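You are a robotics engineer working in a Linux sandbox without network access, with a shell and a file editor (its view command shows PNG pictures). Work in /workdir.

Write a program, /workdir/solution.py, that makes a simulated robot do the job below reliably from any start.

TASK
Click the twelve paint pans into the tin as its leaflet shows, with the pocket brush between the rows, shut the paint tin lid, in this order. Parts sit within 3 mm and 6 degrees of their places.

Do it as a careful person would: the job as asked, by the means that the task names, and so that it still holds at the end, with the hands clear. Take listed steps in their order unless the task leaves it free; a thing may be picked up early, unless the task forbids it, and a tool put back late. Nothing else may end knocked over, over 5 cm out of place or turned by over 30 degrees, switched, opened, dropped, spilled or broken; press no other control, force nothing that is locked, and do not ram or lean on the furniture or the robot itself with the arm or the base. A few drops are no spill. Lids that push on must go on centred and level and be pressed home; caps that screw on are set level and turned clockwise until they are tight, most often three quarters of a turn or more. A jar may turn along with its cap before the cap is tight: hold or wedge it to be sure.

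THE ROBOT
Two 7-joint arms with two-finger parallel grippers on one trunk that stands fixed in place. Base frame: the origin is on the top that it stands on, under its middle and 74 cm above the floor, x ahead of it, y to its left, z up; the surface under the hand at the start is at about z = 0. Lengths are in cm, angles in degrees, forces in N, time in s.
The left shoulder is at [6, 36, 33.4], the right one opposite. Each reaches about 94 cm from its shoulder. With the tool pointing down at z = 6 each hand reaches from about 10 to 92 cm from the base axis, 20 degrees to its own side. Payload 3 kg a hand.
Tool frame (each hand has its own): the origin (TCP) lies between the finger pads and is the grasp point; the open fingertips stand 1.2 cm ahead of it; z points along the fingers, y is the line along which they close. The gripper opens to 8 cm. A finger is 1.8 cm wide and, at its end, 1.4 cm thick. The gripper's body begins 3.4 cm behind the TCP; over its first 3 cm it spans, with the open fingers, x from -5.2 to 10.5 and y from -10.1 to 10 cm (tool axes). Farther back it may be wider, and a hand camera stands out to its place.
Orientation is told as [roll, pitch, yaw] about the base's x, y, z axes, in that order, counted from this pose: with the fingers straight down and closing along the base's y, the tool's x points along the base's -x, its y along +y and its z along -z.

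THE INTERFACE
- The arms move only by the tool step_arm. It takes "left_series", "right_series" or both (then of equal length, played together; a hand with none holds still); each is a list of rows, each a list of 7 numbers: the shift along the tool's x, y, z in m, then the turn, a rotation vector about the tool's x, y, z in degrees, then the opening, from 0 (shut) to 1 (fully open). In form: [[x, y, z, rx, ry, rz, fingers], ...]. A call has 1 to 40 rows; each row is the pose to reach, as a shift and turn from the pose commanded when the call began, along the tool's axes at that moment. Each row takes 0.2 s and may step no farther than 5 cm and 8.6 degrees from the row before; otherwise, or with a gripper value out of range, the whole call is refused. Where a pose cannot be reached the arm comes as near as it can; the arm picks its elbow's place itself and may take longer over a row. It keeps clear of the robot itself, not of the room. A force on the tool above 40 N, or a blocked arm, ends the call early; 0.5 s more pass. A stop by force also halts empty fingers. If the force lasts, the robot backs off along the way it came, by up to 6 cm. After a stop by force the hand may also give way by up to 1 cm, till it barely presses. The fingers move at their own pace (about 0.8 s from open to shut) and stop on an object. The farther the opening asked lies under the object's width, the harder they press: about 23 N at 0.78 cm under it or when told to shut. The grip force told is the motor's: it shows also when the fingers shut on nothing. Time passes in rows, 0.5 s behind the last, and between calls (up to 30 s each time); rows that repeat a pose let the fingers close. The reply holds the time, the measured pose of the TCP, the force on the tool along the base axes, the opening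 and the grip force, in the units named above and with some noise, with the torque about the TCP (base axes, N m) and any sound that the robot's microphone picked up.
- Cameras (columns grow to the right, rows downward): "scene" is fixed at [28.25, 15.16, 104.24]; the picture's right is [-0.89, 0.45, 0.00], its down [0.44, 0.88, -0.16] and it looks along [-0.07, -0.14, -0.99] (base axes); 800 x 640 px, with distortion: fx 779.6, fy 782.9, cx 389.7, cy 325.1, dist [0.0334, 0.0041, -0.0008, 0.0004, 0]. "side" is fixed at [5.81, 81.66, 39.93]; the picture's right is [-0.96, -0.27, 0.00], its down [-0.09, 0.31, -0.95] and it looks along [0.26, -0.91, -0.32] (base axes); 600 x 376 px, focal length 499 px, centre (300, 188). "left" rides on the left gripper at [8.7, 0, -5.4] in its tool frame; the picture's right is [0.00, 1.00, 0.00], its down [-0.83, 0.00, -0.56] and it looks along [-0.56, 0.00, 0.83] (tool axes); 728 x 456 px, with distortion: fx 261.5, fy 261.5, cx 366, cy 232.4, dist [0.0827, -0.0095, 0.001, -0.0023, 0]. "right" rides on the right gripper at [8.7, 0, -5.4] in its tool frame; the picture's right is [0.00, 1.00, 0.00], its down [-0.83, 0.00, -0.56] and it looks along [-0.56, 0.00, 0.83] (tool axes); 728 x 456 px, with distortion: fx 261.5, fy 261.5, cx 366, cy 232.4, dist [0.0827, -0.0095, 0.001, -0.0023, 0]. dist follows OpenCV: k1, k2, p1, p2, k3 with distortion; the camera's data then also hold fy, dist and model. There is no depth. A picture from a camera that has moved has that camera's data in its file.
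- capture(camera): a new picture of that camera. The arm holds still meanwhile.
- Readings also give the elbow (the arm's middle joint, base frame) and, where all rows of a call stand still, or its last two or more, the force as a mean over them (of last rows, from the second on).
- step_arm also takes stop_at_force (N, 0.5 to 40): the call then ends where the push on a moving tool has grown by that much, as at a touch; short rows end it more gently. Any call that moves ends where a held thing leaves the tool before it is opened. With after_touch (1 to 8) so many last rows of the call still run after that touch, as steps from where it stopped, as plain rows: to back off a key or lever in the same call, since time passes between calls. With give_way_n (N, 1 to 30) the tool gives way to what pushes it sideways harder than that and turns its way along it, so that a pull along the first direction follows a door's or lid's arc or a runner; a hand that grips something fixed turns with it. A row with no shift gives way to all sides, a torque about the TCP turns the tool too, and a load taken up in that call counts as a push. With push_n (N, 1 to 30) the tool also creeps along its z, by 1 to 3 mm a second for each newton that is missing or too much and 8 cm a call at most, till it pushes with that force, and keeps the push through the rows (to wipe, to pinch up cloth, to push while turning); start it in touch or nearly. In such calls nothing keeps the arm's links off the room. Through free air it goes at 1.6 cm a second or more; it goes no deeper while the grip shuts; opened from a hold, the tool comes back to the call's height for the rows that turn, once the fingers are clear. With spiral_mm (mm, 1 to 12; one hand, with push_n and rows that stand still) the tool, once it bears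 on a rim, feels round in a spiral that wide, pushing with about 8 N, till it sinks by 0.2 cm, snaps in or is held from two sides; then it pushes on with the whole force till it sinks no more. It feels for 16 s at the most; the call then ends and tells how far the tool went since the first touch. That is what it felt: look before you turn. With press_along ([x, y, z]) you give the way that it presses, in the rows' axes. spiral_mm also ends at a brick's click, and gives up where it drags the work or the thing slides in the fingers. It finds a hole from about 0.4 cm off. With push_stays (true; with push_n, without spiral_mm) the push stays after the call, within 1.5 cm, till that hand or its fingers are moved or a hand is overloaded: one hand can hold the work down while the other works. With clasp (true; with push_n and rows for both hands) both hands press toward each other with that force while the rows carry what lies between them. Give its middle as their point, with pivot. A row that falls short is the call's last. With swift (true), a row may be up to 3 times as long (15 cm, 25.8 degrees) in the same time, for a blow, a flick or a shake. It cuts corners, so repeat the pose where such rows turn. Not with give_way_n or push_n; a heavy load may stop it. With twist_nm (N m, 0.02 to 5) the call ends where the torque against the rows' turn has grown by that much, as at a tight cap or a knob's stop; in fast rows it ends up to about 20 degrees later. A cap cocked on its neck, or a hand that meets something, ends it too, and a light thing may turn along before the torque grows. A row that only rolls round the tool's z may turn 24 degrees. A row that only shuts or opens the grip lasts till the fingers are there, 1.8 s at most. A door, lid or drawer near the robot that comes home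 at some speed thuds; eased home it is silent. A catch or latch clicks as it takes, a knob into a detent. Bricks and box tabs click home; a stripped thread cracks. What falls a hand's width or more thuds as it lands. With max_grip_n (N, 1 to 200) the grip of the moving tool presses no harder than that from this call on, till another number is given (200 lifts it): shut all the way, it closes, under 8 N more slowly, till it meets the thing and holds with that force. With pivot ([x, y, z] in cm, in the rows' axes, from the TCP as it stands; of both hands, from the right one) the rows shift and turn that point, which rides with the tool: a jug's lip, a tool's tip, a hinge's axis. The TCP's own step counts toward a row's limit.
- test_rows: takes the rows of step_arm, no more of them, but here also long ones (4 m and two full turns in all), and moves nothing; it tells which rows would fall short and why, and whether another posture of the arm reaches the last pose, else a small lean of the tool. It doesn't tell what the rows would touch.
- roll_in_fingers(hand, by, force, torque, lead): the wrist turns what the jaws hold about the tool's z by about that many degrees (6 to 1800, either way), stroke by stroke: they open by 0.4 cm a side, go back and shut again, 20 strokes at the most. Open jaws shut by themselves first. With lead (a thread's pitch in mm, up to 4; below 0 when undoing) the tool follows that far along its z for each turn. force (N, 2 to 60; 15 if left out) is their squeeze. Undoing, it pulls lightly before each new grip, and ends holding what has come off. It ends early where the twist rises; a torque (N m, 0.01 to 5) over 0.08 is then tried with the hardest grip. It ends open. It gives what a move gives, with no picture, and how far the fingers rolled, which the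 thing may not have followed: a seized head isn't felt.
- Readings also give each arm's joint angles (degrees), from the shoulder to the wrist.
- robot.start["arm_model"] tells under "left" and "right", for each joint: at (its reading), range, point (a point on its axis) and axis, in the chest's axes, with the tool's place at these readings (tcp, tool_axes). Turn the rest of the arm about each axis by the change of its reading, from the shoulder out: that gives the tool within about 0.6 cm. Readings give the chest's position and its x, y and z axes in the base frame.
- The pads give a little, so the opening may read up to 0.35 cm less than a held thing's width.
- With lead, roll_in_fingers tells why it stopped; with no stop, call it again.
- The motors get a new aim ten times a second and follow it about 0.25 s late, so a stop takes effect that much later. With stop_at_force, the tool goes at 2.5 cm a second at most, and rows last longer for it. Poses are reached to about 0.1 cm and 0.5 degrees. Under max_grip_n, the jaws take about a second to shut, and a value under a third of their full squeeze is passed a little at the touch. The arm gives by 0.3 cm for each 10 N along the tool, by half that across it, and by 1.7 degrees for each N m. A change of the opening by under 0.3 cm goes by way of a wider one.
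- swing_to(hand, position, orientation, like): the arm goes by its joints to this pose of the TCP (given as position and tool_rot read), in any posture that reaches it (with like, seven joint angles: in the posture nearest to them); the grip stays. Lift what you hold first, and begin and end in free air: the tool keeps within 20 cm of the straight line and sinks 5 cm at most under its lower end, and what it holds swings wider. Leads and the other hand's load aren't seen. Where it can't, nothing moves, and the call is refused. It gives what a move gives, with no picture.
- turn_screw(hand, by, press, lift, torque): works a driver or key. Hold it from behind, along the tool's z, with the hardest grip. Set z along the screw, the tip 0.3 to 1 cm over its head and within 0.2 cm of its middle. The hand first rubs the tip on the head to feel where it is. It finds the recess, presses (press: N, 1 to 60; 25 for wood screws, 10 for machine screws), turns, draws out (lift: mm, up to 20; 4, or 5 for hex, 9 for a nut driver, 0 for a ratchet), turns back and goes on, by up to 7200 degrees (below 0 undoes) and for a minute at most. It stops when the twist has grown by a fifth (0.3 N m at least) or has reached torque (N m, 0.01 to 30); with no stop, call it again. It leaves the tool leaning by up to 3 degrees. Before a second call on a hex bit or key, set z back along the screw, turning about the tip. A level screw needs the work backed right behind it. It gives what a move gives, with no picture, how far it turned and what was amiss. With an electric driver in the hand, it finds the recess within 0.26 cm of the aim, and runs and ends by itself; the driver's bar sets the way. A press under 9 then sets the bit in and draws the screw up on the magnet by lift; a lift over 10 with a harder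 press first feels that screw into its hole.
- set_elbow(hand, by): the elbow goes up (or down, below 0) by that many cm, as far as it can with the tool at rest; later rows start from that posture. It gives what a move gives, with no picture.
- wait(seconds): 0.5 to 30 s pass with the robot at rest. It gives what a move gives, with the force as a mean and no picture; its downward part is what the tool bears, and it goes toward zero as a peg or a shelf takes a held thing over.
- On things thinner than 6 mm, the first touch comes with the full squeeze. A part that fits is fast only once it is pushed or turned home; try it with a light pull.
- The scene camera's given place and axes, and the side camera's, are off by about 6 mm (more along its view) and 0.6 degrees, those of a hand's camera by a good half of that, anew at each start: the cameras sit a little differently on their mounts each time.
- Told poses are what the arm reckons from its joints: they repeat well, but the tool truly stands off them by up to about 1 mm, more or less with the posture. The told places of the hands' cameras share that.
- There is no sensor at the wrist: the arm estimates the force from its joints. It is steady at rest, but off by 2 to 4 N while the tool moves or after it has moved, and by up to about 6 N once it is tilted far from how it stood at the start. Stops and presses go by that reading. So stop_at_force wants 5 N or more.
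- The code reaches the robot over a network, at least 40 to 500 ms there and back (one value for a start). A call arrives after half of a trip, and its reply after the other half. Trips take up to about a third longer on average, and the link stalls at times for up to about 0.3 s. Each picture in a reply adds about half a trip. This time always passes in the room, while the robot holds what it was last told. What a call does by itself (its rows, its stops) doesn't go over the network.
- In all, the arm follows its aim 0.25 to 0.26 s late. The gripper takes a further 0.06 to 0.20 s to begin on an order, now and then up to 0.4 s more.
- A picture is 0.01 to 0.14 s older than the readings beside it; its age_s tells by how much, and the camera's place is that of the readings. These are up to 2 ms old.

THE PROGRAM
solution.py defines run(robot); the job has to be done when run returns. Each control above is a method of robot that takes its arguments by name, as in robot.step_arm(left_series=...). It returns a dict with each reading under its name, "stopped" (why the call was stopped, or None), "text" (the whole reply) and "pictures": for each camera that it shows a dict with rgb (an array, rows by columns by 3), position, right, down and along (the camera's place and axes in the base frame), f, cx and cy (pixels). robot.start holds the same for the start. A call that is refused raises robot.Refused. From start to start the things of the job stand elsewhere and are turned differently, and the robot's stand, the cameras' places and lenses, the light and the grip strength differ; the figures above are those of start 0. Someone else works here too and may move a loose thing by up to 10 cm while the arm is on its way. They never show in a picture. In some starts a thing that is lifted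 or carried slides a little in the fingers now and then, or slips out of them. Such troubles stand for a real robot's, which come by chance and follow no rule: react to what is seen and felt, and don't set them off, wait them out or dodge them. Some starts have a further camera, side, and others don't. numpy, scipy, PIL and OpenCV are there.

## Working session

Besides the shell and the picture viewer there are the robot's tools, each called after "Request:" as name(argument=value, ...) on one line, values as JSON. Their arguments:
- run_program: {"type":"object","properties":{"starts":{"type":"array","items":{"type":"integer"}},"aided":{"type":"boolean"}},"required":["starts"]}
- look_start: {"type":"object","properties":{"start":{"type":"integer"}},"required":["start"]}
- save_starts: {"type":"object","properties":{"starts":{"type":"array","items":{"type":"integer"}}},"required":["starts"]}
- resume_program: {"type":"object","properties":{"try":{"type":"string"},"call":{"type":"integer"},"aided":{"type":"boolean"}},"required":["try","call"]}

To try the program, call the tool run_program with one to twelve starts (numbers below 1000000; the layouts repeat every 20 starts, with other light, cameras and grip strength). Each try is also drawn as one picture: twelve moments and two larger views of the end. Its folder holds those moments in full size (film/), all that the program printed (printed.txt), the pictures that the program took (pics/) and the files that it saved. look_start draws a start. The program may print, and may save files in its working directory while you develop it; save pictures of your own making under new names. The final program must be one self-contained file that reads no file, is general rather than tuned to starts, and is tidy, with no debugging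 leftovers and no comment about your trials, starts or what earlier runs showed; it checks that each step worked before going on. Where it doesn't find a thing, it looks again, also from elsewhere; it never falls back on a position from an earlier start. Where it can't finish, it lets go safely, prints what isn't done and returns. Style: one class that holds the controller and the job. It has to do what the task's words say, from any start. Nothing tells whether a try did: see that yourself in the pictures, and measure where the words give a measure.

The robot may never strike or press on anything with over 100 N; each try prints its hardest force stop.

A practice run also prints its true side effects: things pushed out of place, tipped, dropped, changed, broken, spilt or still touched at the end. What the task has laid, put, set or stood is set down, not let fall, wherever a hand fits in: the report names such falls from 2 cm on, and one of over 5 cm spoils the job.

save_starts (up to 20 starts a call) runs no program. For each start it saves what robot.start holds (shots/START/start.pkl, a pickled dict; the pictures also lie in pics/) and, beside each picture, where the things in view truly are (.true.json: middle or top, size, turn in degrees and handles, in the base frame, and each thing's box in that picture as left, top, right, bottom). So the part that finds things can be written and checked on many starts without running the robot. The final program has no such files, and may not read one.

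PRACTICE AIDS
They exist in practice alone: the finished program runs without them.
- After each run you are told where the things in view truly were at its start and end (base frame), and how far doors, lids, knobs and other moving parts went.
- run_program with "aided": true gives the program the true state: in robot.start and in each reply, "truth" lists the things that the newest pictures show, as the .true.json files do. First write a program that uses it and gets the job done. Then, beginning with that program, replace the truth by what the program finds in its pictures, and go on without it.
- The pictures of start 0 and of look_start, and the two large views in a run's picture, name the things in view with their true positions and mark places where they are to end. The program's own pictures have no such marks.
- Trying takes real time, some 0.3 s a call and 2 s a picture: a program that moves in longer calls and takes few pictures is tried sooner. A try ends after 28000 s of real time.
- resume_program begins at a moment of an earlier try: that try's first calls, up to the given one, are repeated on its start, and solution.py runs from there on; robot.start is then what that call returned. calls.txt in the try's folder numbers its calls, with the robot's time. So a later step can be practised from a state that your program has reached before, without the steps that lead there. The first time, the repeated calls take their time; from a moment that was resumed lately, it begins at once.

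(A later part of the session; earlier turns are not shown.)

View /workdir/runs/015_start1/film.png

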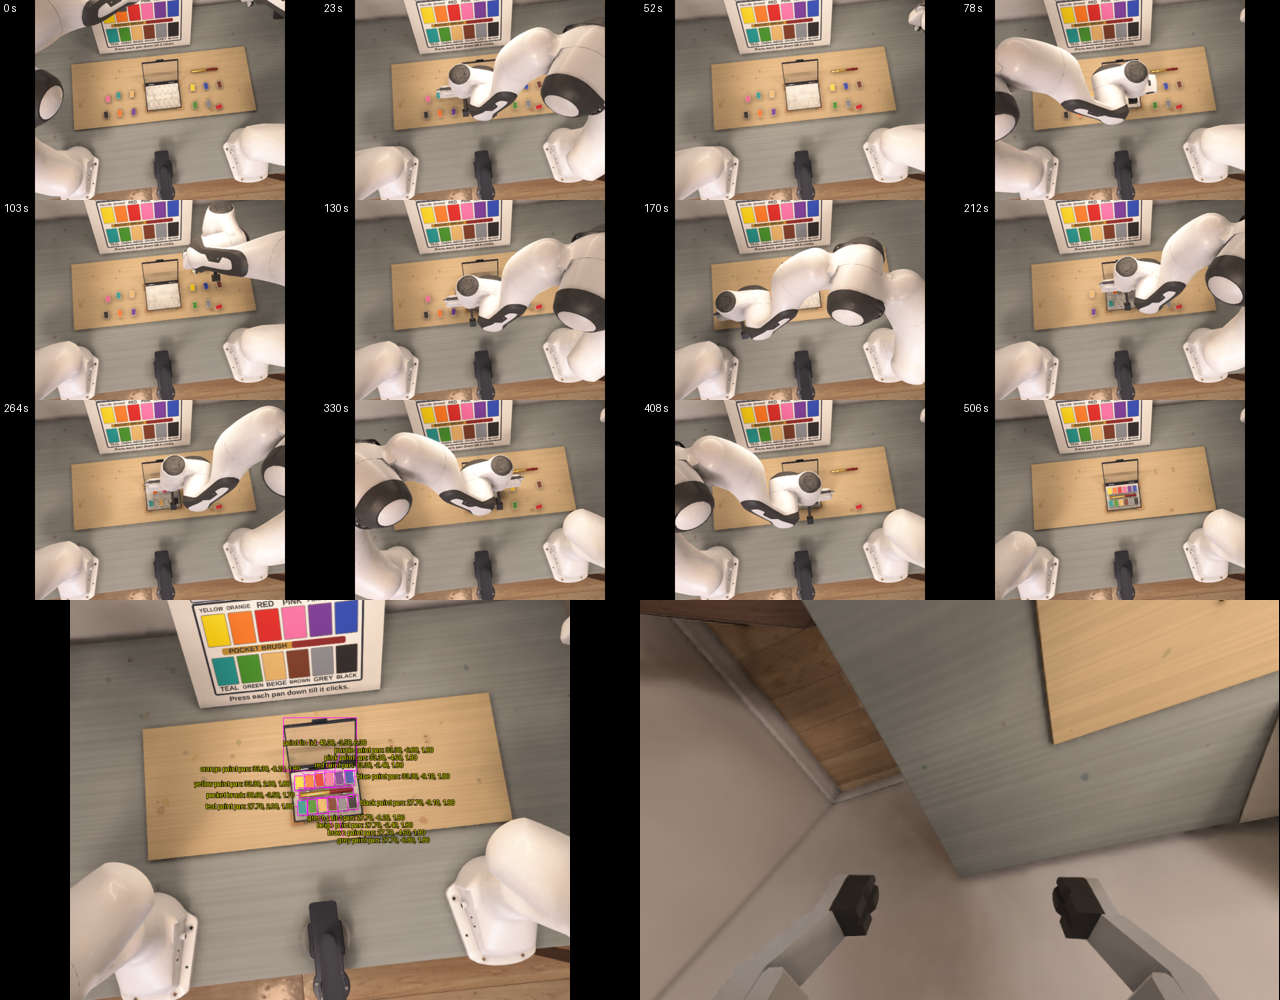

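```bash
cd /workdir && wc -l dev/main.py dev/log.py && sed -n 1,420p dev/main.py
```

```text
 1022 dev/main.py
   65 dev/log.py
 1087 total
"""Click twelve paint pans into their tin as its leaflet shows, add the brush, shut the lid.

Lengths are in cm and angles in degrees. A pose is [x, y, z, roll, pitch, yaw]. A thing's pose is
that of its middle, with its x along its length. The tin's pose lies under its middle at z = 0,
with its x toward the hinge. In a hand's pose z points from the fingers to the wrist, and the
camera sits on the side of -x. One hand works at a time while the other is parked.
"""
from itertools import islice, product
from types import SimpleNamespace

import cv2
import numpy as np
from scipy.optimize import linear_sum_assignment
from scipy.spatial.transform import Rotation

# The robot.
SIDES = {"left": 1, "right": -1}
SHOULDER = np.array([6.0, 36.0, 33.4])
POSE_TO_TOOL = np.diag([-1.0, 1.0, -1.0])
FINGERTIP = 1.2        # how far the fingers reach past the TCP
TRAVEL_Z = 14.0        # an empty hand passes over the open lid at this height

# The paint set.
BOARD_Z, FLOOR_Z, SEATED_Z, RIM_Z, SHUT_LID_Z = 0.8, 1.24, 2.3, 1.9, 2.86
BOARD_X, BOARD_Y = (-10.5, 19.5), 40.0
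TIN_HALF = (5.7, 7.6)
ROW_X, SLOT_PITCH = 2.8, 2.22
HINGE_X, LID_OPEN, LID_TAB = 5.8, 125.0, (12.3, 0.7)
PAN_HALF, BRUSH_HALF = np.array([1.5, 0.95, 0.55]), np.array([6.0, 0.5, 0.5])
HANDLE_X = (-5.85, -0.83) # the brush's red handle; its x points to the gold cap
BRUSH = "brush"
PAINTS = {                # red, green and blue as parts of the board's own colour
    "yellow": (1.20, 1.22, 0.42), "orange": (1.20, 0.72, 0.42), "red": (1.01, 0.35, 0.41),
    "pink": (1.20, 0.64, 1.21), "purple": (0.59, 0.43, 1.10), "blue": (0.37, 0.51, 1.31),
    "teal": (0.32, 0.89, 1.11), "green": (0.44, 0.86, 0.48), "beige": (1.10, 1.04, 0.85),
    "brown": (0.60, 0.41, 0.42), "grey": (0.69, 0.80, 1.07), "black": (0.32, 0.35, 0.44),
}
BOARD_OVER_PAPER = np.array([0.88, 0.76, 0.60])


# ---------------------------------------------------------------------------------- geometry

def matrix(pose):
    return Rotation.from_euler("xyz", pose[3:], degrees=True).as_matrix()


def place(pose, points):
    """Points given in a pose's frame, in the base frame."""
    return np.asarray(points, float) @ matrix(pose).T + pose[:3]


def local(pose, points):
    """Points given in the base frame, in a pose's frame."""
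    return (points - pose[:3]) @ matrix(pose)


def at_height(pose, z):
    return np.r_[pose[:2], z, pose[3:]]


def wrapped(angle, period=360):
    return (angle + period / 2) % period - period / 2


def along(start, way, step, swing):
    """Poses from start through those of way, at most step cm and swing degrees apart."""
    poses = []
    for end in way:
        change = np.abs(end - start)
        count = np.ceil(max(np.linalg.norm(change[:3]) / step, change[3:].sum() / swing, 1))
        poses += list(np.linspace(start, end, int(count) + 1)[1:])
        start = end
    return poses


def grid(xs, ys, zs):
    return np.array(list(product(xs, ys, zs)), float)


def spaced(half, step):
    return np.linspace(-half, half, int(2 * half / step) + 2)


def border(half_x, half_y, step, trim):
    """Points on a level rectangle's sides, short of its corners, and their outward normals."""
    ends = grid((-half_x, half_x), spaced(half_y - trim, step), [0])
    sides = grid(spaced(half_x - trim, step), (-half_y, half_y), [0])
    normals = np.vstack([np.sign(ends) * [1, 0, 0], np.sign(sides) * [0, 1, 0]])
    return np.vstack([ends, sides]), normals


def half_size(name):
    return BRUSH_HALF if name == BRUSH else PAN_HALF


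def strain(hand, pose):
    """About how far a pose lies outside the space where that arm moves with its elbow up."""
    side, up = SIDES[hand], matrix(pose)[:, 2]
    wrist = pose[:3] + 20.7 * up
    arm = wrist - SHOULDER * [1, side, 1]
    outward = arm - up * (arm @ up)
    stretch = np.linalg.norm(arm - 8.8 * outward / np.linalg.norm(outward))
    twist = side * (np.degrees(np.arctan2(arm[1], arm[0])) - pose[5])
    past_trunk = -side * wrist[1] - 1.15 * wrist[0]
    excess = (23.3 - stretch, stretch - 68, past_trunk, (twist - 190) / 10, (-95 - twist) / 10)
    return sum(max(0.0, amount) for amount in excess)


# ------------------------------------------------------------------------------------ vision
# An outline is a solid's edge: for each sample some candidate points, of which the camera sees
# the outermost, and a level normal that points away from the solid.

def tin_outline():
    points, out = border(*TIN_HALF, 0.3, 1.2)
    up = np.array([0, 0, 1.0])
    low = np.vstack([points - 0.29 * out + FLOOR_Z * up, points + BOARD_Z * up])
    high = np.vstack([points - 0.115 * out, points]) + RIM_Z * up
    return np.stack([low, high]), np.vstack([-out, out])


def paint_outline():
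    points, out = border(1.435, 0.885, 0.2, 0.2)
    return points[None] + [0, 0, 0.58], out


def handle_outline():
    tip, neck = HANDLE_X
    arc = np.radians(np.linspace(-80, 80, 17))
    ring = np.c_[0 * arc, np.sin(arc), np.cos(arc)]
    flanks = grid(np.linspace(tip + 0.8, neck - 0.3, 12), (-1, 1), [0])
    sides = flanks * [1, 0, 0] + 0.5 * (ring[:, None, [0, 2, 1]] * (flanks * [0, 1, 0] + [0, 0, 1]))
    cuff = np.broadcast_to(0.5 * ring[6:11] + [neck, 0, 0], (len(arc), 5, 3))
    end = grid([tip], (-0.1, 0, 0.1), [0]) + 0.3 * ring[:, None, [0, 0, 1]]
    normals = np.vstack([flanks * [0, 1, 0], [[1, 0, 0]] * 5, [[-1, 0, 0]] * 3])
    return np.concatenate([sides, cuff, end], axis=1), normals


TIN_OUTLINE, PAINT_OUTLINE, HANDLE_OUTLINE = tin_outline(), paint_outline(), handle_outline()


def camera(view, mount=None):
    """The camera's true place and axes: the told ones, corrected by how it sits on its mount."""
    mount = view.mount if mount is None else mount
    return view.position + mount[:3] @ view.axes, matrix(mount).T @ view.axes


def project(view, points, mount=None):
    eye, axes = camera(view, mount)
    seen = (points - eye) @ axes.T
    x, y = (np.clip(seen[..., k] / np.maximum(seen[..., 2], 0.1), -2, 2) for k in (0, 1))
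    k1, k2, p1, p2, k3 = view.distortion
    r = x * x + y * y
    scale = 1 + r * (k1 + r * (k2 + r * k3))
    bent = np.stack([x * scale + 2 * p1 * x * y + p2 * (r + 2 * x * x),
                     y * scale + 2 * p2 * x * y + p1 * (r + 2 * y * y)], axis=-1)
    return bent @ view.lens[:2, :2] + view.lens[:2, 2]


def land(view, pixels, z):
    """Where the rays through these pixels meet the level z."""
    flat = cv2.undistortPointsIter(pixels.reshape(-1, 1, 2).astype(float), view.lens,
                                   view.distortion, None, None, (3, 30, 1e-4))[:, 0]
    eye, axes = camera(view)
    rays = np.c_[flat, np.ones(len(flat))] @ axes
    return eye + rays * (z - eye[2]) / np.minimum(rays[:, 2:], -1e-3)


def sample(image, pixels):
    pixels = np.atleast_2d(pixels.astype(np.float32).T).T
    return cv2.remap(image, pixels[..., 0], pixels[..., 1], cv2.INTER_CUBIC,
                     borderMode=cv2.BORDER_REPLICATE)


def visible(view, pixels):
    columns, rows = np.clip(np.rint(pixels), 0, np.array(view.hidden.shape[::-1]) - 1).T.astype(int)
    return view.hidden[rows, columns] == 0


def hide(view, corners):
    """Mark what the body with these corners covers in the picture."""
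    ahead = corners[(corners - view.position) @ view.axes[2] > 1]
    if len(ahead):
        hull = cv2.convexHull(np.rint(project(view, ahead)).astype(np.int32))
        cv2.fillConvexPoly(view.hidden, hull, 1)


def contours(mask):
    return cv2.findContours(mask.astype(np.uint8), cv2.RETR_LIST, cv2.CHAIN_APPROX_NONE)[0]


def even_patches(view, least):
    """The contour and colour of each patch of one colour, at ever laxer bounds on evenness."""
    smooth = cv2.GaussianBlur(view.rgb, (0, 0), 0.8)
    slope = np.sqrt((cv2.Sobel(smooth, -1, 1, 0) ** 2 + cv2.Sobel(smooth, -1, 0, 1) ** 2).sum(2)) / 8
    disc = cv2.getStructuringElement(cv2.MORPH_ELLIPSE, (5, 5))
    for bound in (2.5, 4, 6.5, 10):
        even = ((slope < bound) & (view.hidden == 0)).astype(np.uint8)
        count, labels, boxes, _ = cv2.connectedComponentsWithStats(even, connectivity=4)
        for label in range(1, count):
            x, y, width, height, area = boxes[label]
            if least <= area <= 15000:
                patch = labels[y:y + height, x:x + width] == label
                grown = cv2.dilate(np.pad(patch, 3).astype(np.uint8), disc)
                colour = np.median(view.rgb[y:y + height, x:x + width][patch], axis=0)
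                yield max(contours(grown), key=len)[:, 0] + [x - 3, y - 3], colour


def oblong(points):
    """The least rectangle round points: middle, heading, length, width, and how full it is."""
    flat = points[:, :2].astype(np.float32)
    middle, (length, width), heading = cv2.minAreaRect(flat)
    if length < width:
        length, width, heading = width, length, heading + 90
    fill = cv2.contourArea(flat) / max(length * width, 1e-6)
    return np.array(middle), wrapped(heading, 180), length, width, fill


def paint_misfit(colour):
    """How unlike each paint a colour is, given as parts of the board's, with some shade allowed."""
    paints = np.array(list(PAINTS.values()))
    shade = np.clip(paints @ colour / (paints ** 2).sum(1), 0.8, 1.15)[:, None]
    return np.linalg.norm(colour / shade - paints, axis=1) + 0.3 * np.abs(shade[:, 0] - 1)


def trace(view, outline, colour, pose, mount, reach):
    """Seek, within reach pixels of an outline, where the picture turns paler than a colour."""
    candidates, normals = outline
    pixels = project(view, place(pose, candidates), mount)
    lengthwise = project(view, place(pose, candidates[0] + 0.02 * np.cross([0, 0, 1], normals)), mount)
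    outside = project(view, place(pose, candidates[0] + 0.02 * normals), mount)
    tangent = lengthwise - pixels[0]
    tangent /= np.linalg.norm(tangent, axis=1, keepdims=True) + 1e-9
    normal = tangent[:, ::-1] * [1, -1]
    normal *= np.sign(((outside - pixels[0]) * normal).sum(1, keepdims=True))
    chosen = (pixels * normal).sum(2).argmax(0), np.arange(len(normals))
    pixels = pixels[chosen]

    steps = np.arange(-reach - 1, reach + 1.1, 0.25)
    lines = pixels[:, None] + steps[:, None] * normal[:, None]
    profile = sum(sample(view.rgb, lines + k * tangent[:, None]) for k in (-1, 0, 1)) / 3
    paler = np.linalg.norm(np.maximum(profile - colour, 0), axis=2)
    rise = paler[:, 4:] - paler[:, :-4]
    best = (rise[:, 2:-2] * (1 - 0.3 * (steps[4:-4] / reach) ** 2)).argmax(1) + 2
    before, peak, after = (rise[chosen[1], best + k] for k in (-2, 0, 2))
    between = np.clip((before - after) / (2 * np.minimum(before - 2 * peak + after, -1e-6)), -1, 1)
    found = pixels + (steps[best + 2] + between / 2)[:, None] * normal
    seen = visible(view, pixels) & visible(view, found)
    keep = seen & (peak > 5)
    return candidates[chosen][keep], found[keep], normal[keep], seen.sum()


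def fit(views, outline, colour, pose, slack, reaches, mount_slack=0.0):
    """Move an outline from a pose till it lies on the edges in the views.

    slack tells how far each number of the pose may be off, 0 holding it. The result has the pose,
    the camera's mount, and the share of the visible outline that lies on an edge.
    """
    prior = np.r_[pose, views[0].mount, 0.42]    # last: pixels by which blur shrinks a dark solid
    slack = np.r_[slack, [mount_slack] * 6, 0.15]
    free = np.flatnonzero(slack)
    guess = prior.copy()
    for reach in reaches:
        edges = [trace(view, outline, colour, guess[:6], guess[6:12], reach) for view in views]

        def misses(trial):
            return np.concatenate([
                ((project(view, place(trial[:6], points), trial[6:12]) - found) * normal).sum(1)
                for view, (points, found, normal, _) in zip(views, edges)]) - trial[12]

        for _ in range(4):
            miss = misses(guess)
            slope = np.array([misses(guess + 1e-3 * np.eye(13)[k]) - miss for k in free]) / 1e-3
            pull = slope * 2 / (1 + (4 * miss / reach) ** 2)
            guess[free] -= np.linalg.solve(pull @ slope.T + np.diag(slack[free] ** -2.0),
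                                           pull @ miss + (guess - prior)[free] / slack[free] ** 2)
    seen = max(sum(edge[3] for edge in edges), 0.35 * len(views) * len(outline[1]))
    agreeing = (np.abs(misses(guess)) < 0.9).sum() / seen
    return SimpleNamespace(pose=guess[:6], mount=guess[6:12], agreeing=agreeing)


class PaintTinJob:
    """The controller and the job. A step that cannot be done raises RuntimeError."""

    def __init__(self, robot):
        self.robot = robot
        self.reading = robot.start
        self.hand = None
        self.aim = {hand: np.r_[robot.start[f"{hand}_position"], robot.start[f"{hand}_tool_rot"]]
                    for hand in SIDES}
        self.opening = {hand: robot.start[f"{hand}_grip_width"] for hand in SIDES}
        self.level = dict.fromkeys(SIDES, 0.0)                # by how much each arm's z reads high
        self.mount = {hand: np.zeros(6) for hand in SIDES}    # how each camera sits on its mount
        self.sounds = []
        self.tin = None
        self.leaflet = np.zeros((0, 3))    # points on the leaflet, to keep clear of
        self.slots = {}                    # each thing's place, as a pose in the tin's frame
        self.things = {}                   # each thing's pose as last seen
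        self.colours = {}                  # each thing's colour as last seen
        self.nudges = {}
        self.held = None
        self.done = set()
        self.lid_shut = False

    # ------------------------------------------------------------------------------ the job

    def run(self):
        try:
            self.get_ready()
            self.fill_tin()
            self.shut_lid()
        except (RuntimeError, self.robot.Refused) as trouble:
            print(f"Stopped: {trouble}")
        try:
            self.set_down()
            self.park()
        except (RuntimeError, self.robot.Refused) as trouble:
            print(f"The hand could not be parked: {trouble}")
        missing = [name for name in [*PAINTS, BRUSH] if name not in self.done]
        if missing:
            print("Not in place:", ", ".join(missing))
        print("The tin is filled and shut." if self.lid_shut else "The lid is not shut.")

    def get_ready(self):
        for hand in SIDES:
            self.hand = hand
            self.park()
        self.find_tin()
        self.calibrate()
        self.use("left")
        self.calibrate()
        self.read_leaflet()

    def fill_tin(self):
        """Put in the pans, then the brush, going back to whatever a check finds amiss."""
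        for names in (list(PAINTS), [*PAINTS, BRUSH]):
            for _ in range(45):
                pending = [name for name in names if name not in self.done]
                if not pending and self.inspect():
                    break
                if pending:
                    self.advance([name for name in pending if name != BRUSH] or pending)
            else:
                raise RuntimeError("too many tries went wrong")

    def advance(self, pending):
        """Bring one of the pending things nearer to its place."""
        self.search(pending)
        for name in pending:
            shift, turn = self.offset(name)
            low = self.things[name][2] + half_size(name)[2] < SEATED_Z + (0.1 if name == BRUSH else 0.6)
            if low and shift < (1.5 if name == BRUSH else 0.7) and turn < 12 \
                    and self.nudges.get(name, 0) < 3:
                return self.nudge(name)
        plan = self.choose(pending)
        self.nudges[plan.name] = 0
        if self.home_in(plan) and self.take(plan) and self.carry(plan):
            if plan.final:
                self.put_in(plan)
            else:
                self.set_down()

    # ----------------------------------------------------------------------- the controller

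    def pose(self):
        """Where the working hand is, its yaw counted on past half a turn like the commanded one."""
        pose = np.r_[self.reading[f"{self.hand}_position"], self.reading[f"{self.hand}_tool_rot"]]
        pose[2] -= self.level[self.hand]
        pose[5] = self.aim[self.hand][5] + wrapped(pose[5] - self.aim[self.hand][5])
        return pose

    def width(self):
        return self.reading[f"{self.hand}_grip_width"]

    def series(self, poses, openings):
        """The rows that lead through poses, as the argument of step_arm or test_rows."""
        start = self.aim[self.hand]
        axes = matrix(start) @ POSE_TO_TOOL
        rows = [[*(pose[:3] - start[:3]) @ axes / 100,
                 *Rotation.from_matrix(axes.T @ matrix(pose) @ POSE_TO_TOOL).as_rotvec(degrees=True),
                 min(opening / 8, 1)] for pose, opening in zip(poses, openings)]
        return {f"{self.hand}_series": np.array(rows).tolist()}

    def reaches(self, *way):
        poses = along(self.aim[self.hand], way, 40, 60)
        reply = self.robot.test_rows(**self.series(poses, [self.opening[self.hand]] * len(poses)))
        return "every row is in reach" in reply["text"]

    def play(self, poses, openings, **options):
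        """Run a row for each pose, and tell whether the hand got through them."""
        for first in range(0, len(poses), 20):
            rows = slice(first, first + 20)
            self.reading = self.robot.step_arm(**self.series(poses[rows], openings[rows]), **options)
            self.aim[self.hand], self.opening[self.hand] = poses[rows][-1], openings[rows][-1]
            self.sounds += [line for line in self.reading["text"].splitlines() if "heard" in line]
            cut_short = self.reading["stopped"] or "out of reach" in self.reading["text"]
            if cut_short or "push_n" in options:
                self.aim[self.hand] = self.pose()
            if cut_short:
                return False
        return True

    def move(self, *way, opening=None, step=4.0, **options):
        poses = along(self.aim[self.hand], way, step, 8)
        opening = self.opening[self.hand] if opening is None else opening
        return self.play(poses, [opening] * len(poses), **options)

    def set_fingers(self, opening):
        self.move(self.aim[self.hand], self.aim[self.hand], opening=opening)

    def rise(self, by):
        return self.move(at_height(self.aim[self.hand], self.aim[self.hand][2] + by))

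    def touch(self, z, force, step=0.15):
        """Go straight down, to z at most, and tell whether something was met on the way."""
        return not self.move(at_height(self.aim[self.hand], z), step=step, stop_at_force=force)

    def way_to(self, pose):
        """An empty hand's way to a pose, over everything on the board."""
        here = self.aim[self.hand]
        if np.abs(pose - here)[[0, 1, 3, 4, 5]].max() < 1:
```

```bash
cd /workdir && sed -n 420,800p dev/main.py
```

```text
        if np.abs(pose - here)[[0, 1, 3, 4, 5]].max() < 1:
            return [pose]
        return [at_height(here, max(here[2], TRAVEL_Z)), at_height(pose, max(pose[2], TRAVEL_Z)), pose]

    def travel(self, pose, opening=None):
        """Take the empty hand to a pose if the arm reaches it, and tell whether it got there."""
        way = self.way_to(pose)
        return self.reaches(*way) and self.move(*way, pose, opening=opening)

    def visit(self, pose, opening=None):
        """Bring a hand to a pose: the one for which it is easier, else the other."""
        for hand in sorted(SIDES, key=lambda hand: (strain(hand, pose), hand != self.hand)):
            self.use(hand)
            if self.travel(pose, opening):
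                return True
        return False

    def park(self):
        """Take the working hand out to its own side, with the elbow up."""
        side, here = SIDES[self.hand], self.aim[self.hand]
        self.move(at_height(here, np.clip(here[2], TRAVEL_Z, 28)))
        ahead = np.array([44, here[1], 26, 0, 0, 0.0])
        aside = np.array([44, 54 * side, 26, 0, 0, 20.0 * side])
        for _ in range(3):
            if self.move(ahead, aside, opening=8):
                self.reading = self.robot.set_elbow(hand=self.hand, by=20)
                self.aim[self.hand] = self.pose()
                return
            self.reading = self.robot.set_elbow(hand=self.hand, by=20)
            self.aim[self.hand] = self.pose()
        raise RuntimeError(f"the {self.hand} arm does not get out of the way")

    def use(self, hand):
        if hand != self.hand:
            self.park()
            self.hand = hand

    def look(self, mask_fingers=True):
        """A view through the working hand's camera."""
        picture = self.robot.capture(camera=self.hand)["pictures"][self.hand]
        view = SimpleNamespace(
            rgb=picture["rgb"].astype(np.float32),
            hidden=np.pad(np.zeros(np.subtract(picture["rgb"].shape[:2], 6), np.uint8), 3,
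                          constant_values=1),
            position=np.subtract(picture["position"], [0, 0, self.level[self.hand]]),
            axes=np.array([picture["right"], picture["down"], picture["along"]], float),
            lens=np.array([[picture["f"], 0, picture["cx"]],
                           [0, picture.get("fy", picture["f"]), picture["cy"]], [0, 0, 1]], float),
            distortion=np.array(picture.get("dist", np.zeros(5)), float),
            mount=self.mount[self.hand])
        if mask_fingers:
            self.hide_fingers(view)
        return view

    def hide_fingers(self, view):
        gap = self.width() / 2
        finger = np.vstack([grid((-1.1, 1.1), (gap - 0.1, gap + 1.7), [-FINGERTIP - 0.1]),
                            grid((-2.0, 2.0), (gap - 0.1, gap + 3.6), [3.4])])
        for side in (1, -1):
            hide(view, place(self.pose(), finger * [1, side, 1]))

    # ------------------------------------------------------------------------------- seeing

    def by_tin(self, x, y, z, roll=0.0, pitch=0.0, yaw=0.0):
        """A pose given in the tin's frame."""
        return np.r_[place(self.tin, [x, y, z]), roll, pitch, yaw + self.tin[5]]

    def goal(self, name):
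        return self.by_tin(*self.slots[name])

    def offset(self, name):
        """How far a thing is shifted and turned from its place."""
        off = self.things[name] - self.goal(name)
        return np.linalg.norm(off[:2]), abs(wrapped(off[5], 360 if name == BRUSH else 180))

    def support(self, point):
        """The height of the board or table under a point, or None over the tin."""
        x, y, _ = local(self.tin, np.r_[point[:2], 0])
        if abs(x) < TIN_HALF[0] + 0.3 and abs(y) < TIN_HALF[1] + 0.3:
            return None
        return BOARD_Z if BOARD_X[0] < x < BOARD_X[1] and abs(y) < BOARD_Y else 0.0

    def find_tin(self):
        """Look about for a pale oblong of the tin's size inside a dark wall."""
        for x, y in product((36, 50), (-5, -25, 15)):
            if not self.visit(np.array([x, y, 25, 0, 20, 0.0]), opening=8):
                continue
            view = self.look()
            for bound in range(60, 220, 20):
                for contour in contours(cv2.GaussianBlur(view.rgb[..., 2], (0, 0), 1) > bound):
                    if len(contour) < 150:
                        continue
                    middle, heading, length, width, fill = oblong(land(view, contour, FLOOR_Z))
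                    if abs(length - 14.6) < 1.3 and abs(width - 10.8) < 1.3 and fill > 0.85:
                        pose = np.r_[middle, 0, 0, 0, wrapped(heading + 90, 180)]
                        tin = fit([view], TIN_OUTLINE, 0, pose, [1, 1, 0.5, 0, 0, 5], (6, 3, 2))
                        if tin.agreeing > 0.6:
                            self.tin = at_height(tin.pose, 0)
                            return
        raise RuntimeError("the tin was not found")

    def calibrate(self):
        """Feel the height of the tin's rim, then find from views of the tin how the camera sits."""
        side = SIDES[self.hand]
        x, y = 1.0, -side * (TIN_HALF[1] - 0.1)
        rim = RIM_Z + FINGERTIP
        if not self.travel(self.by_tin(x, y, rim + 1), opening=0) or not self.touch(rim - 1, 6):
            raise RuntimeError("the tin's rim was not felt")
        error = self.pose()[2] - rim
        self.level[self.hand] += error
        self.aim[self.hand] = self.aim[self.hand] - [0, 0, error, 0, 0, 0]
        self.rise(2)

        views, tin = [], None
        for pose in (self.by_tin(2, -3 * side, 9), self.by_tin(-1, -3 * side, 10, yaw=-90 * side),
                     self.by_tin(-1, -3 * side, 10, yaw=-180 * side),
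                     self.by_tin(6, -16 * side, 15, pitch=20)):
            if self.travel(pose, opening=8):
                views.append(self.look())
                tin = fit(views, TIN_OUTLINE, 0, self.tin, [0.5, 0.5, 0, 0, 0, 1], (24, 12, 6, 3, 2), 0.35)
                self.tin = tin.pose
                for view in views:
                    view.mount = self.mount[self.hand] = tin.mount
        if len(views) < 3 or tin.agreeing < 0.6:
            raise RuntimeError(f"the {self.hand} camera does not agree with the tin's shape")

    def refit_tin(self, view):
        """Measure the tin anew: it has play in its blocks, and the arm's error shifts with its pose."""
        covered = SimpleNamespace(**{**vars(view), "hidden": view.hidden.copy()})
        for name, pose in self.things.items():
            hide(covered, place(pose, grid(*((-half, half) for half in half_size(name) + 0.15))))
        tin = fit([covered], TIN_OUTLINE, 0, self.tin, [0.3, 0.3, 0.05, 0, 0, 1], (7, 4, 2))
        if tin.agreeing > 0.55:
            self.tin = at_height(tin.pose, 0)
        return tin.agreeing > 0.55

    def read_leaflet(self):
        """Learn each thing's place from the leaflet that stands behind the tin, lid side up."""
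        for x, y, pitch in ((10, 0, -35), (13, 8, -40), (13, -8, -40), (8, 0, -45)):
            if self.visit(self.by_tin(x, y, 26, pitch=pitch), opening=8) \
                    and self.read_patches(self.look()):
                return
        raise RuntimeError("the leaflet could not be read")

    def read_patches(self, view):
        paper = np.percentile(view.rgb[view.hidden == 0], 95, axis=0)
        middles, misfits = [], []
        for contour, colour in even_patches(view, 300):
            middle, _, length, width, fill = oblong(contour)
            if fill > 0.8 and length < 2.2 * width and colour.min() < 0.75 * paper.min() \
                    and all(np.linalg.norm(middle - other) > 10 for other in middles):
                middles.append(middle)
                misfits.append(paint_misfit(colour / paper / BOARD_OVER_PAPER))
        if len(middles) < len(PAINTS):
            return False
        patches = np.array(middles)[linear_sum_assignment(np.array(misfits).T)[1]]

        # The camera is upside down: the row by the lid is the lower one, and +y is to the right.
        by_height = np.argsort(-patches[:, 1])
        order = np.concatenate([row[np.argsort(-patches[row, 0])] for row in np.split(by_height, 2)])
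        cells = grid((1, -1), np.arange(2.5, -3, -1), [0])
        printed = cells * [4.9, 5.5, 0]
        _, turn, shift = cv2.solvePnP(printed, patches[order], view.lens, view.distortion)
        expected = cv2.projectPoints(printed, turn, shift, view.lens, view.distortion)[0][:, 0]
        if np.abs(expected - patches[order]).max() > 6:
            return False
        eye, axes = camera(view)
        sheet = grid(np.arange(-14, 20), spaced(22, 1.5), [0])
        self.leaflet = (sheet @ cv2.Rodrigues(turn)[0].T + shift.T) @ axes + eye

        for index, (row, column, _) in zip(order, cells):
            self.slots[list(PAINTS)[index]] = (ROW_X * row, SLOT_PITCH * column, SEATED_Z - PAN_HALF[2])
        drawn = cv2.projectPoints(grid([0], (-10.5, 10.5), [0]), turn, shift, view.lens, view.distortion)
        right_end, left_end = sample(cv2.blur(view.rgb, (7, 5)), drawn[0])[:, 0, 1]
        self.slots[BRUSH] = (0, 0, FLOOR_Z + BRUSH_HALF[2], 0, 0, 90 if left_end > right_end else -90)
        return True

    def board_colour(self, view, near):
        """The board's colour in a view, taken from round about a point."""
        spots = grid(np.arange(BOARD_X[0] + 1, BOARD_X[1], 1.5), spaced(BOARD_Y - 1, 1.5), [BOARD_Z])
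        spots = place(self.tin, spots[(np.abs(spots[:, 1]) > 9) | (spots[:, 0] < -7)])
        spots = spots[visible(view, project(view, spots))]
        if len(spots) == 0:
            return np.median(view.rgb, axis=(0, 1))
        nearest = spots[np.argsort(np.linalg.norm(spots - near, axis=1))[:90]]
        return np.median(sample(view.rgb, project(view, nearest)[None])[0], axis=0)

    def measure(self, name, views, pose, colour):
        """Fit a thing in one or more views: lying flat if it seems to, else at any height and tilt."""
        outline = HANDLE_OUTLINE if name == BRUSH else PAINT_OUTLINE
        slack = [0.6, 0.6, 0.3 * len(views), 0 if name == BRUSH else 5, 5, 10]
        loose = fit(views, outline, colour, pose, slack, (6, 3, 2))
        support = self.support(loose.pose)
        if support is None:
            return loose
        start = np.r_[pose[:2], support + half_size(name)[2], 0, 0, pose[5]]
        flat = fit(views, outline, colour, start, [0.6, 0.6, 0.01, 0, 0, 10], (7, 3, 2))
        raised = len(views) > 1 and abs(loose.pose[2] - start[2]) > 0.35
        return loose if raised or flat.agreeing < min(0.75, loose.agreeing) else flat

    def footprint(self, view, contour, top):
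        """A contour as an oblong, for a thing with its top so high above whatever it lies on."""
        support = self.support(land(view, contour.mean(axis=0), BOARD_Z + top)[0])
        z = top + (FLOOR_Z + 0.1 if support is None else support)
        return (z, *oblong(land(view, contour, z)))

    def scan(self, view):
        """Note the pans and the brush that a view shows from near enough. Returns their poses."""
        found = {}
        for corners in (self.lid(), self.leaflet):
            hide(view, corners)
        for name, pose, colour, score in [*self.pans_in(view), *self.brushes_in(view)]:
            near = np.linalg.norm(pose[:3] - view.position) < 33 and pose[0] > 9
            if near and (name not in found or score > found[name][0]):
                found[name] = score, pose, colour
        for name, (_, pose, colour) in found.items():
            if name not in self.done:
                self.things[name], self.colours[name] = pose, colour
        return {name: pose for name, (_, pose, _) in found.items()}

    def pans_in(self, view):
        taken = []
        for contour, colour in even_patches(view, 40):
            z, middle, heading, length, width, fill = self.footprint(view, contour, 2 * PAN_HALF[2])
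            if not (2.1 < length < 3.6 and 1.2 < width < 2.3 and fill > 0.75) \
                    or any(np.linalg.norm(middle - other) < 1 for other in taken):
                continue
            pose = np.r_[middle, z - PAN_HALF[2], 0, 0, heading]
            misfit = paint_misfit(colour / self.board_colour(view, pose[:3]))
            if misfit.min() > 0.35:
                continue
            name = list(PAINTS)[misfit.argmin()]
            pan = self.measure(name, [view], pose, colour)
            edge, out = PAINT_OUTLINE
            rim = sample(view.rgb, project(view, place(pan.pose, edge[0] + 0.05 * out))[None])[0]
            if pan.agreeing > 0.7 and np.mean(rim[:, 2] > colour.min() + 12) > 0.55:
                taken.append(middle)
                yield name, pan.pose, colour, pan.agreeing - misfit.min()

    def brushes_in(self, view):
        red, green, blue = cv2.split(cv2.GaussianBlur(view.rgb, (0, 0), 0.8))
        handle = (green < 0.55 * red) & (green < 1.5 * blue + 8) & (view.hidden == 0)
        for contour in contours(cv2.morphologyEx(handle.astype(np.uint8), cv2.MORPH_CLOSE, np.ones((3, 3)))):
            z, middle, heading, length, width, _ = self.footprint(view, contour[:, 0], BRUSH_HALF[2])
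            if not (4.0 < length < 6.8 and 0.5 < width < 1.9):
                continue
            poses = [np.r_[place(np.r_[middle, z, 0, 0, yaw], [-np.mean(HANDLE_X), 0, 0]), 0, 0, yaw]
                     for yaw in (heading, wrapped(heading + 180))]
            caps = [self.colour_along(view, pose, 0.0, 5.0) for pose in poses]
            pose = poses[int(np.argmin([cap[2] / (cap[0] + 1) for cap in caps]))]
            colour = self.colour_along(view, pose, HANDLE_X[0] + 1, HANDLE_X[1] - 1)
            brush = self.measure(BRUSH, [view], pose, colour)
            if brush.agreeing > 0.6:
                yield BRUSH, brush.pose, colour, brush.agreeing

    @staticmethod
    def colour_along(view, pose, start, end):
        """The colour of the strip from start to end along a thing's middle."""
        strip = place(pose, grid(np.linspace(start, end, 12), (-0.2, 0, 0.2), [0]))
        return np.median(sample(view.rgb, project(view, strip)[None])[0], axis=0)

    def search(self, names):
        """Look over the board, from one place after another, till all these things are found."""
        stands = [(6, 0, 15), (6, -18, 15), (6, 18, 15), (13, -20, 17), (13, 20, 17), (8, -32, 17),
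                  (8, 32, 17), (2, -10, 17), (2, 10, 17), (14, 0, 22), (6, -18, 21), (6, 18, 21)]
        for stand in stands:
            if all(name in self.things for name in names):
                return
            if self.visit(self.by_tin(*stand, pitch=20), opening=8):
                self.scan(self.look())
        missing = [name for name in names if name not in self.things]
        if missing:
            raise RuntimeError(f"not found: {', '.join(missing)}")

    def inspect(self):
        """Look into the tin, and tell whether everything that was put in still sits in its place."""
        wrong = set(self.done)
        for pose in (self.by_tin(5, 0, 13, pitch=15), self.by_tin(6, -3, 16, pitch=20),
                     self.by_tin(6, 3, 11, pitch=20)):
            if wrong and self.visit(pose, opening=8):
                view = self.look()
                self.refit_tin(view)
                for name, seen in self.scan(view).items():
                    self.things[name] = seen
                    shift, turn = self.offset(name)
                    if shift < 0.35 and turn < 5:
                        wrong.discard(name)
        for name in self.done - wrong:
            self.things[name] = self.goal(name)
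        self.done -= wrong
        return not wrong

    # ----------------------------------------------------------------------------- planning

    def lid(self):
        """Points on the open lid."""
        sheet = grid(-np.linspace(0, LID_TAB[0], 20), spaced(TIN_HALF[1], 1), (0, LID_TAB[1]))
        return place(self.by_tin(HINGE_X, 0, RIM_Z, pitch=LID_OPEN), sheet)

    def obstacles(self, but):
        """Points on the tin and its blocks, the open lid, the leaflet and all things but one."""
        rim = border(*TIN_HALF, 0.4, 0)[0] + [0, 0, RIM_Z]
        blocks = border(TIN_HALF[0] + 0.9, TIN_HALF[1] + 0.9, 0.4, 0)[0] + [0, 0, BOARD_Z + 0.5]
        clouds = [place(self.tin, rim), place(self.tin, blocks), self.lid(), self.leaflet]
        for name, pose in self.things.items():
            x, y, z = half_size(name)
            if name != but:
                clouds.append(place(pose, grid(spaced(x, 0.4), spaced(y, 0.4), [z])))
        return np.vstack(clouds)

    @staticmethod
    def clear(obstacles, pose, opening, load=None):
        """Whether the hand, with the box of a load under its fingers, keeps off the obstacles."""
        gap = opening / 2
        boxes = [((-12, -10.5, 3.0), (5.6, 10.5, 14)),
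                 ((-2.2, -gap - 3.5, 1.0), (2.2, gap + 3.5, 3.4)),
                 ((-1.05, -gap - 1.6, -FINGERTIP - 0.02), (1.05, gap + 1.6, 1.0))]
        if load is not None:
            boxes.append(((-load[0], -load[1], -load[2]), (load[0], load[1], 0)))
        points = local(pose, obstacles)
        return not any(((points > low) & (points < high)).all(1).any() for low, high in boxes)

    def grips(self, name, pose, final):
        """Ways to take a thing. Those that can end in the tin are upright, shallow and across it."""
        half = half_size(name)
        quarters = (-2, 0, 2, -4, 4) if final or name == BRUSH else range(-3, 4)
        pitches = (0,) if final else (0, 20, 33, -15)
        depths = (0.7,) if name == BRUSH else (0.35, 0.18) if final else (0.7, 0.35)
        for hand, quarter, pitch, (rank, depth), room in product(
                SIDES, quarters, pitches, enumerate(depths), (1.2, 0.6)):
            tilt = np.radians(abs(pitch))
            z = pose[2] + half[2] - depth + FINGERTIP * np.cos(tilt) + 0.9 * np.sin(tilt)
            grip = np.r_[pose[:2], z, 0, pitch, pose[5] + 90 * quarter]
            span = 2 * half[1 - quarter % 2]
            hard = max(strain(hand, grip), strain(hand, at_height(grip, TRAVEL_Z)))
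            cost = 3 * hard + 8 * rank + 3 * (room < 1) + abs(pitch) / 15 + 2 * (hand != self.hand)
            if hard < 8:
                yield SimpleNamespace(name=name, hand=hand, thing=pose, grip=grip, span=span,
                                      opening=span + room, final=final, cost=cost)

    def direct_plans(self, name, pose):
        """Plans that take a thing from a pose straight to its place."""
        goal = self.goal(name)
        for plan in self.grips(name, pose, final=True):
            if name == BRUSH:
                # The wrist leans away from the lid, and the fingers stay above the pans.
                yaw = wrapped(plan.grip[5] + goal[5] - pose[5])
                plan.drop = np.r_[goal[:2], SEATED_Z + FINGERTIP + 0.35, -8 * np.sign(yaw), 0, yaw]
            else:
                plan.drop = at_height(goal, SEATED_Z + FINGERTIP + 0.1)
            plan.cost += 3 * strain(plan.hand, plan.drop) + abs(plan.drop[5] - plan.grip[5]) / 200
            yield plan

    def free_spots(self, name):
        """Poses on the board where a thing has room, and from which it is easily put in."""
        obstacles = self.obstacles(but=name)
        half = half_size(name)
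        for x, y, yaw in product((3, 0, -3), (-26, -22, -18, -14, 14, 18, 22, 26), range(-150, 181, 30)):
            spot = self.by_tin(x, y, BOARD_Z + half[2], yaw=yaw)
            if (np.abs(local(spot, obstacles)) < half + [1.2, 2.5, 1.5]).all(1).any():
                continue
            if any(plan.cost < 3 and self.clear(obstacles, plan.grip, plan.opening)
                   for plan in self.direct_plans(name, spot)):
                yield spot

    def shifting_plans(self, name):
        """Plans that first move a thing to a better spot, for one that is hard to get at."""
        pose, obstacles = self.things[name], self.obstacles(but=name)
        spots = list(self.free_spots(name))
        for plan in self.grips(name, pose, final=False):
            if not self.clear(obstacles, plan.grip, plan.opening):
                continue
            options = []
            for spot in spots:
                shift, turn = spot[:3] - pose[:3], wrapped(spot[5] - pose[5])
                drop = plan.grip + [*shift, 0, 0, turn]
                if np.linalg.norm(shift) > 3 or abs(turn) > 20:
                    cost = 3 * strain(plan.hand, drop) + np.linalg.norm(shift) / 8 + abs(turn) / 60
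                    options.append((cost, drop))
            usable = (option for option in sorted(options, key=lambda option: option[0])
                      if self.clear(obstacles, option[1], plan.opening))
```

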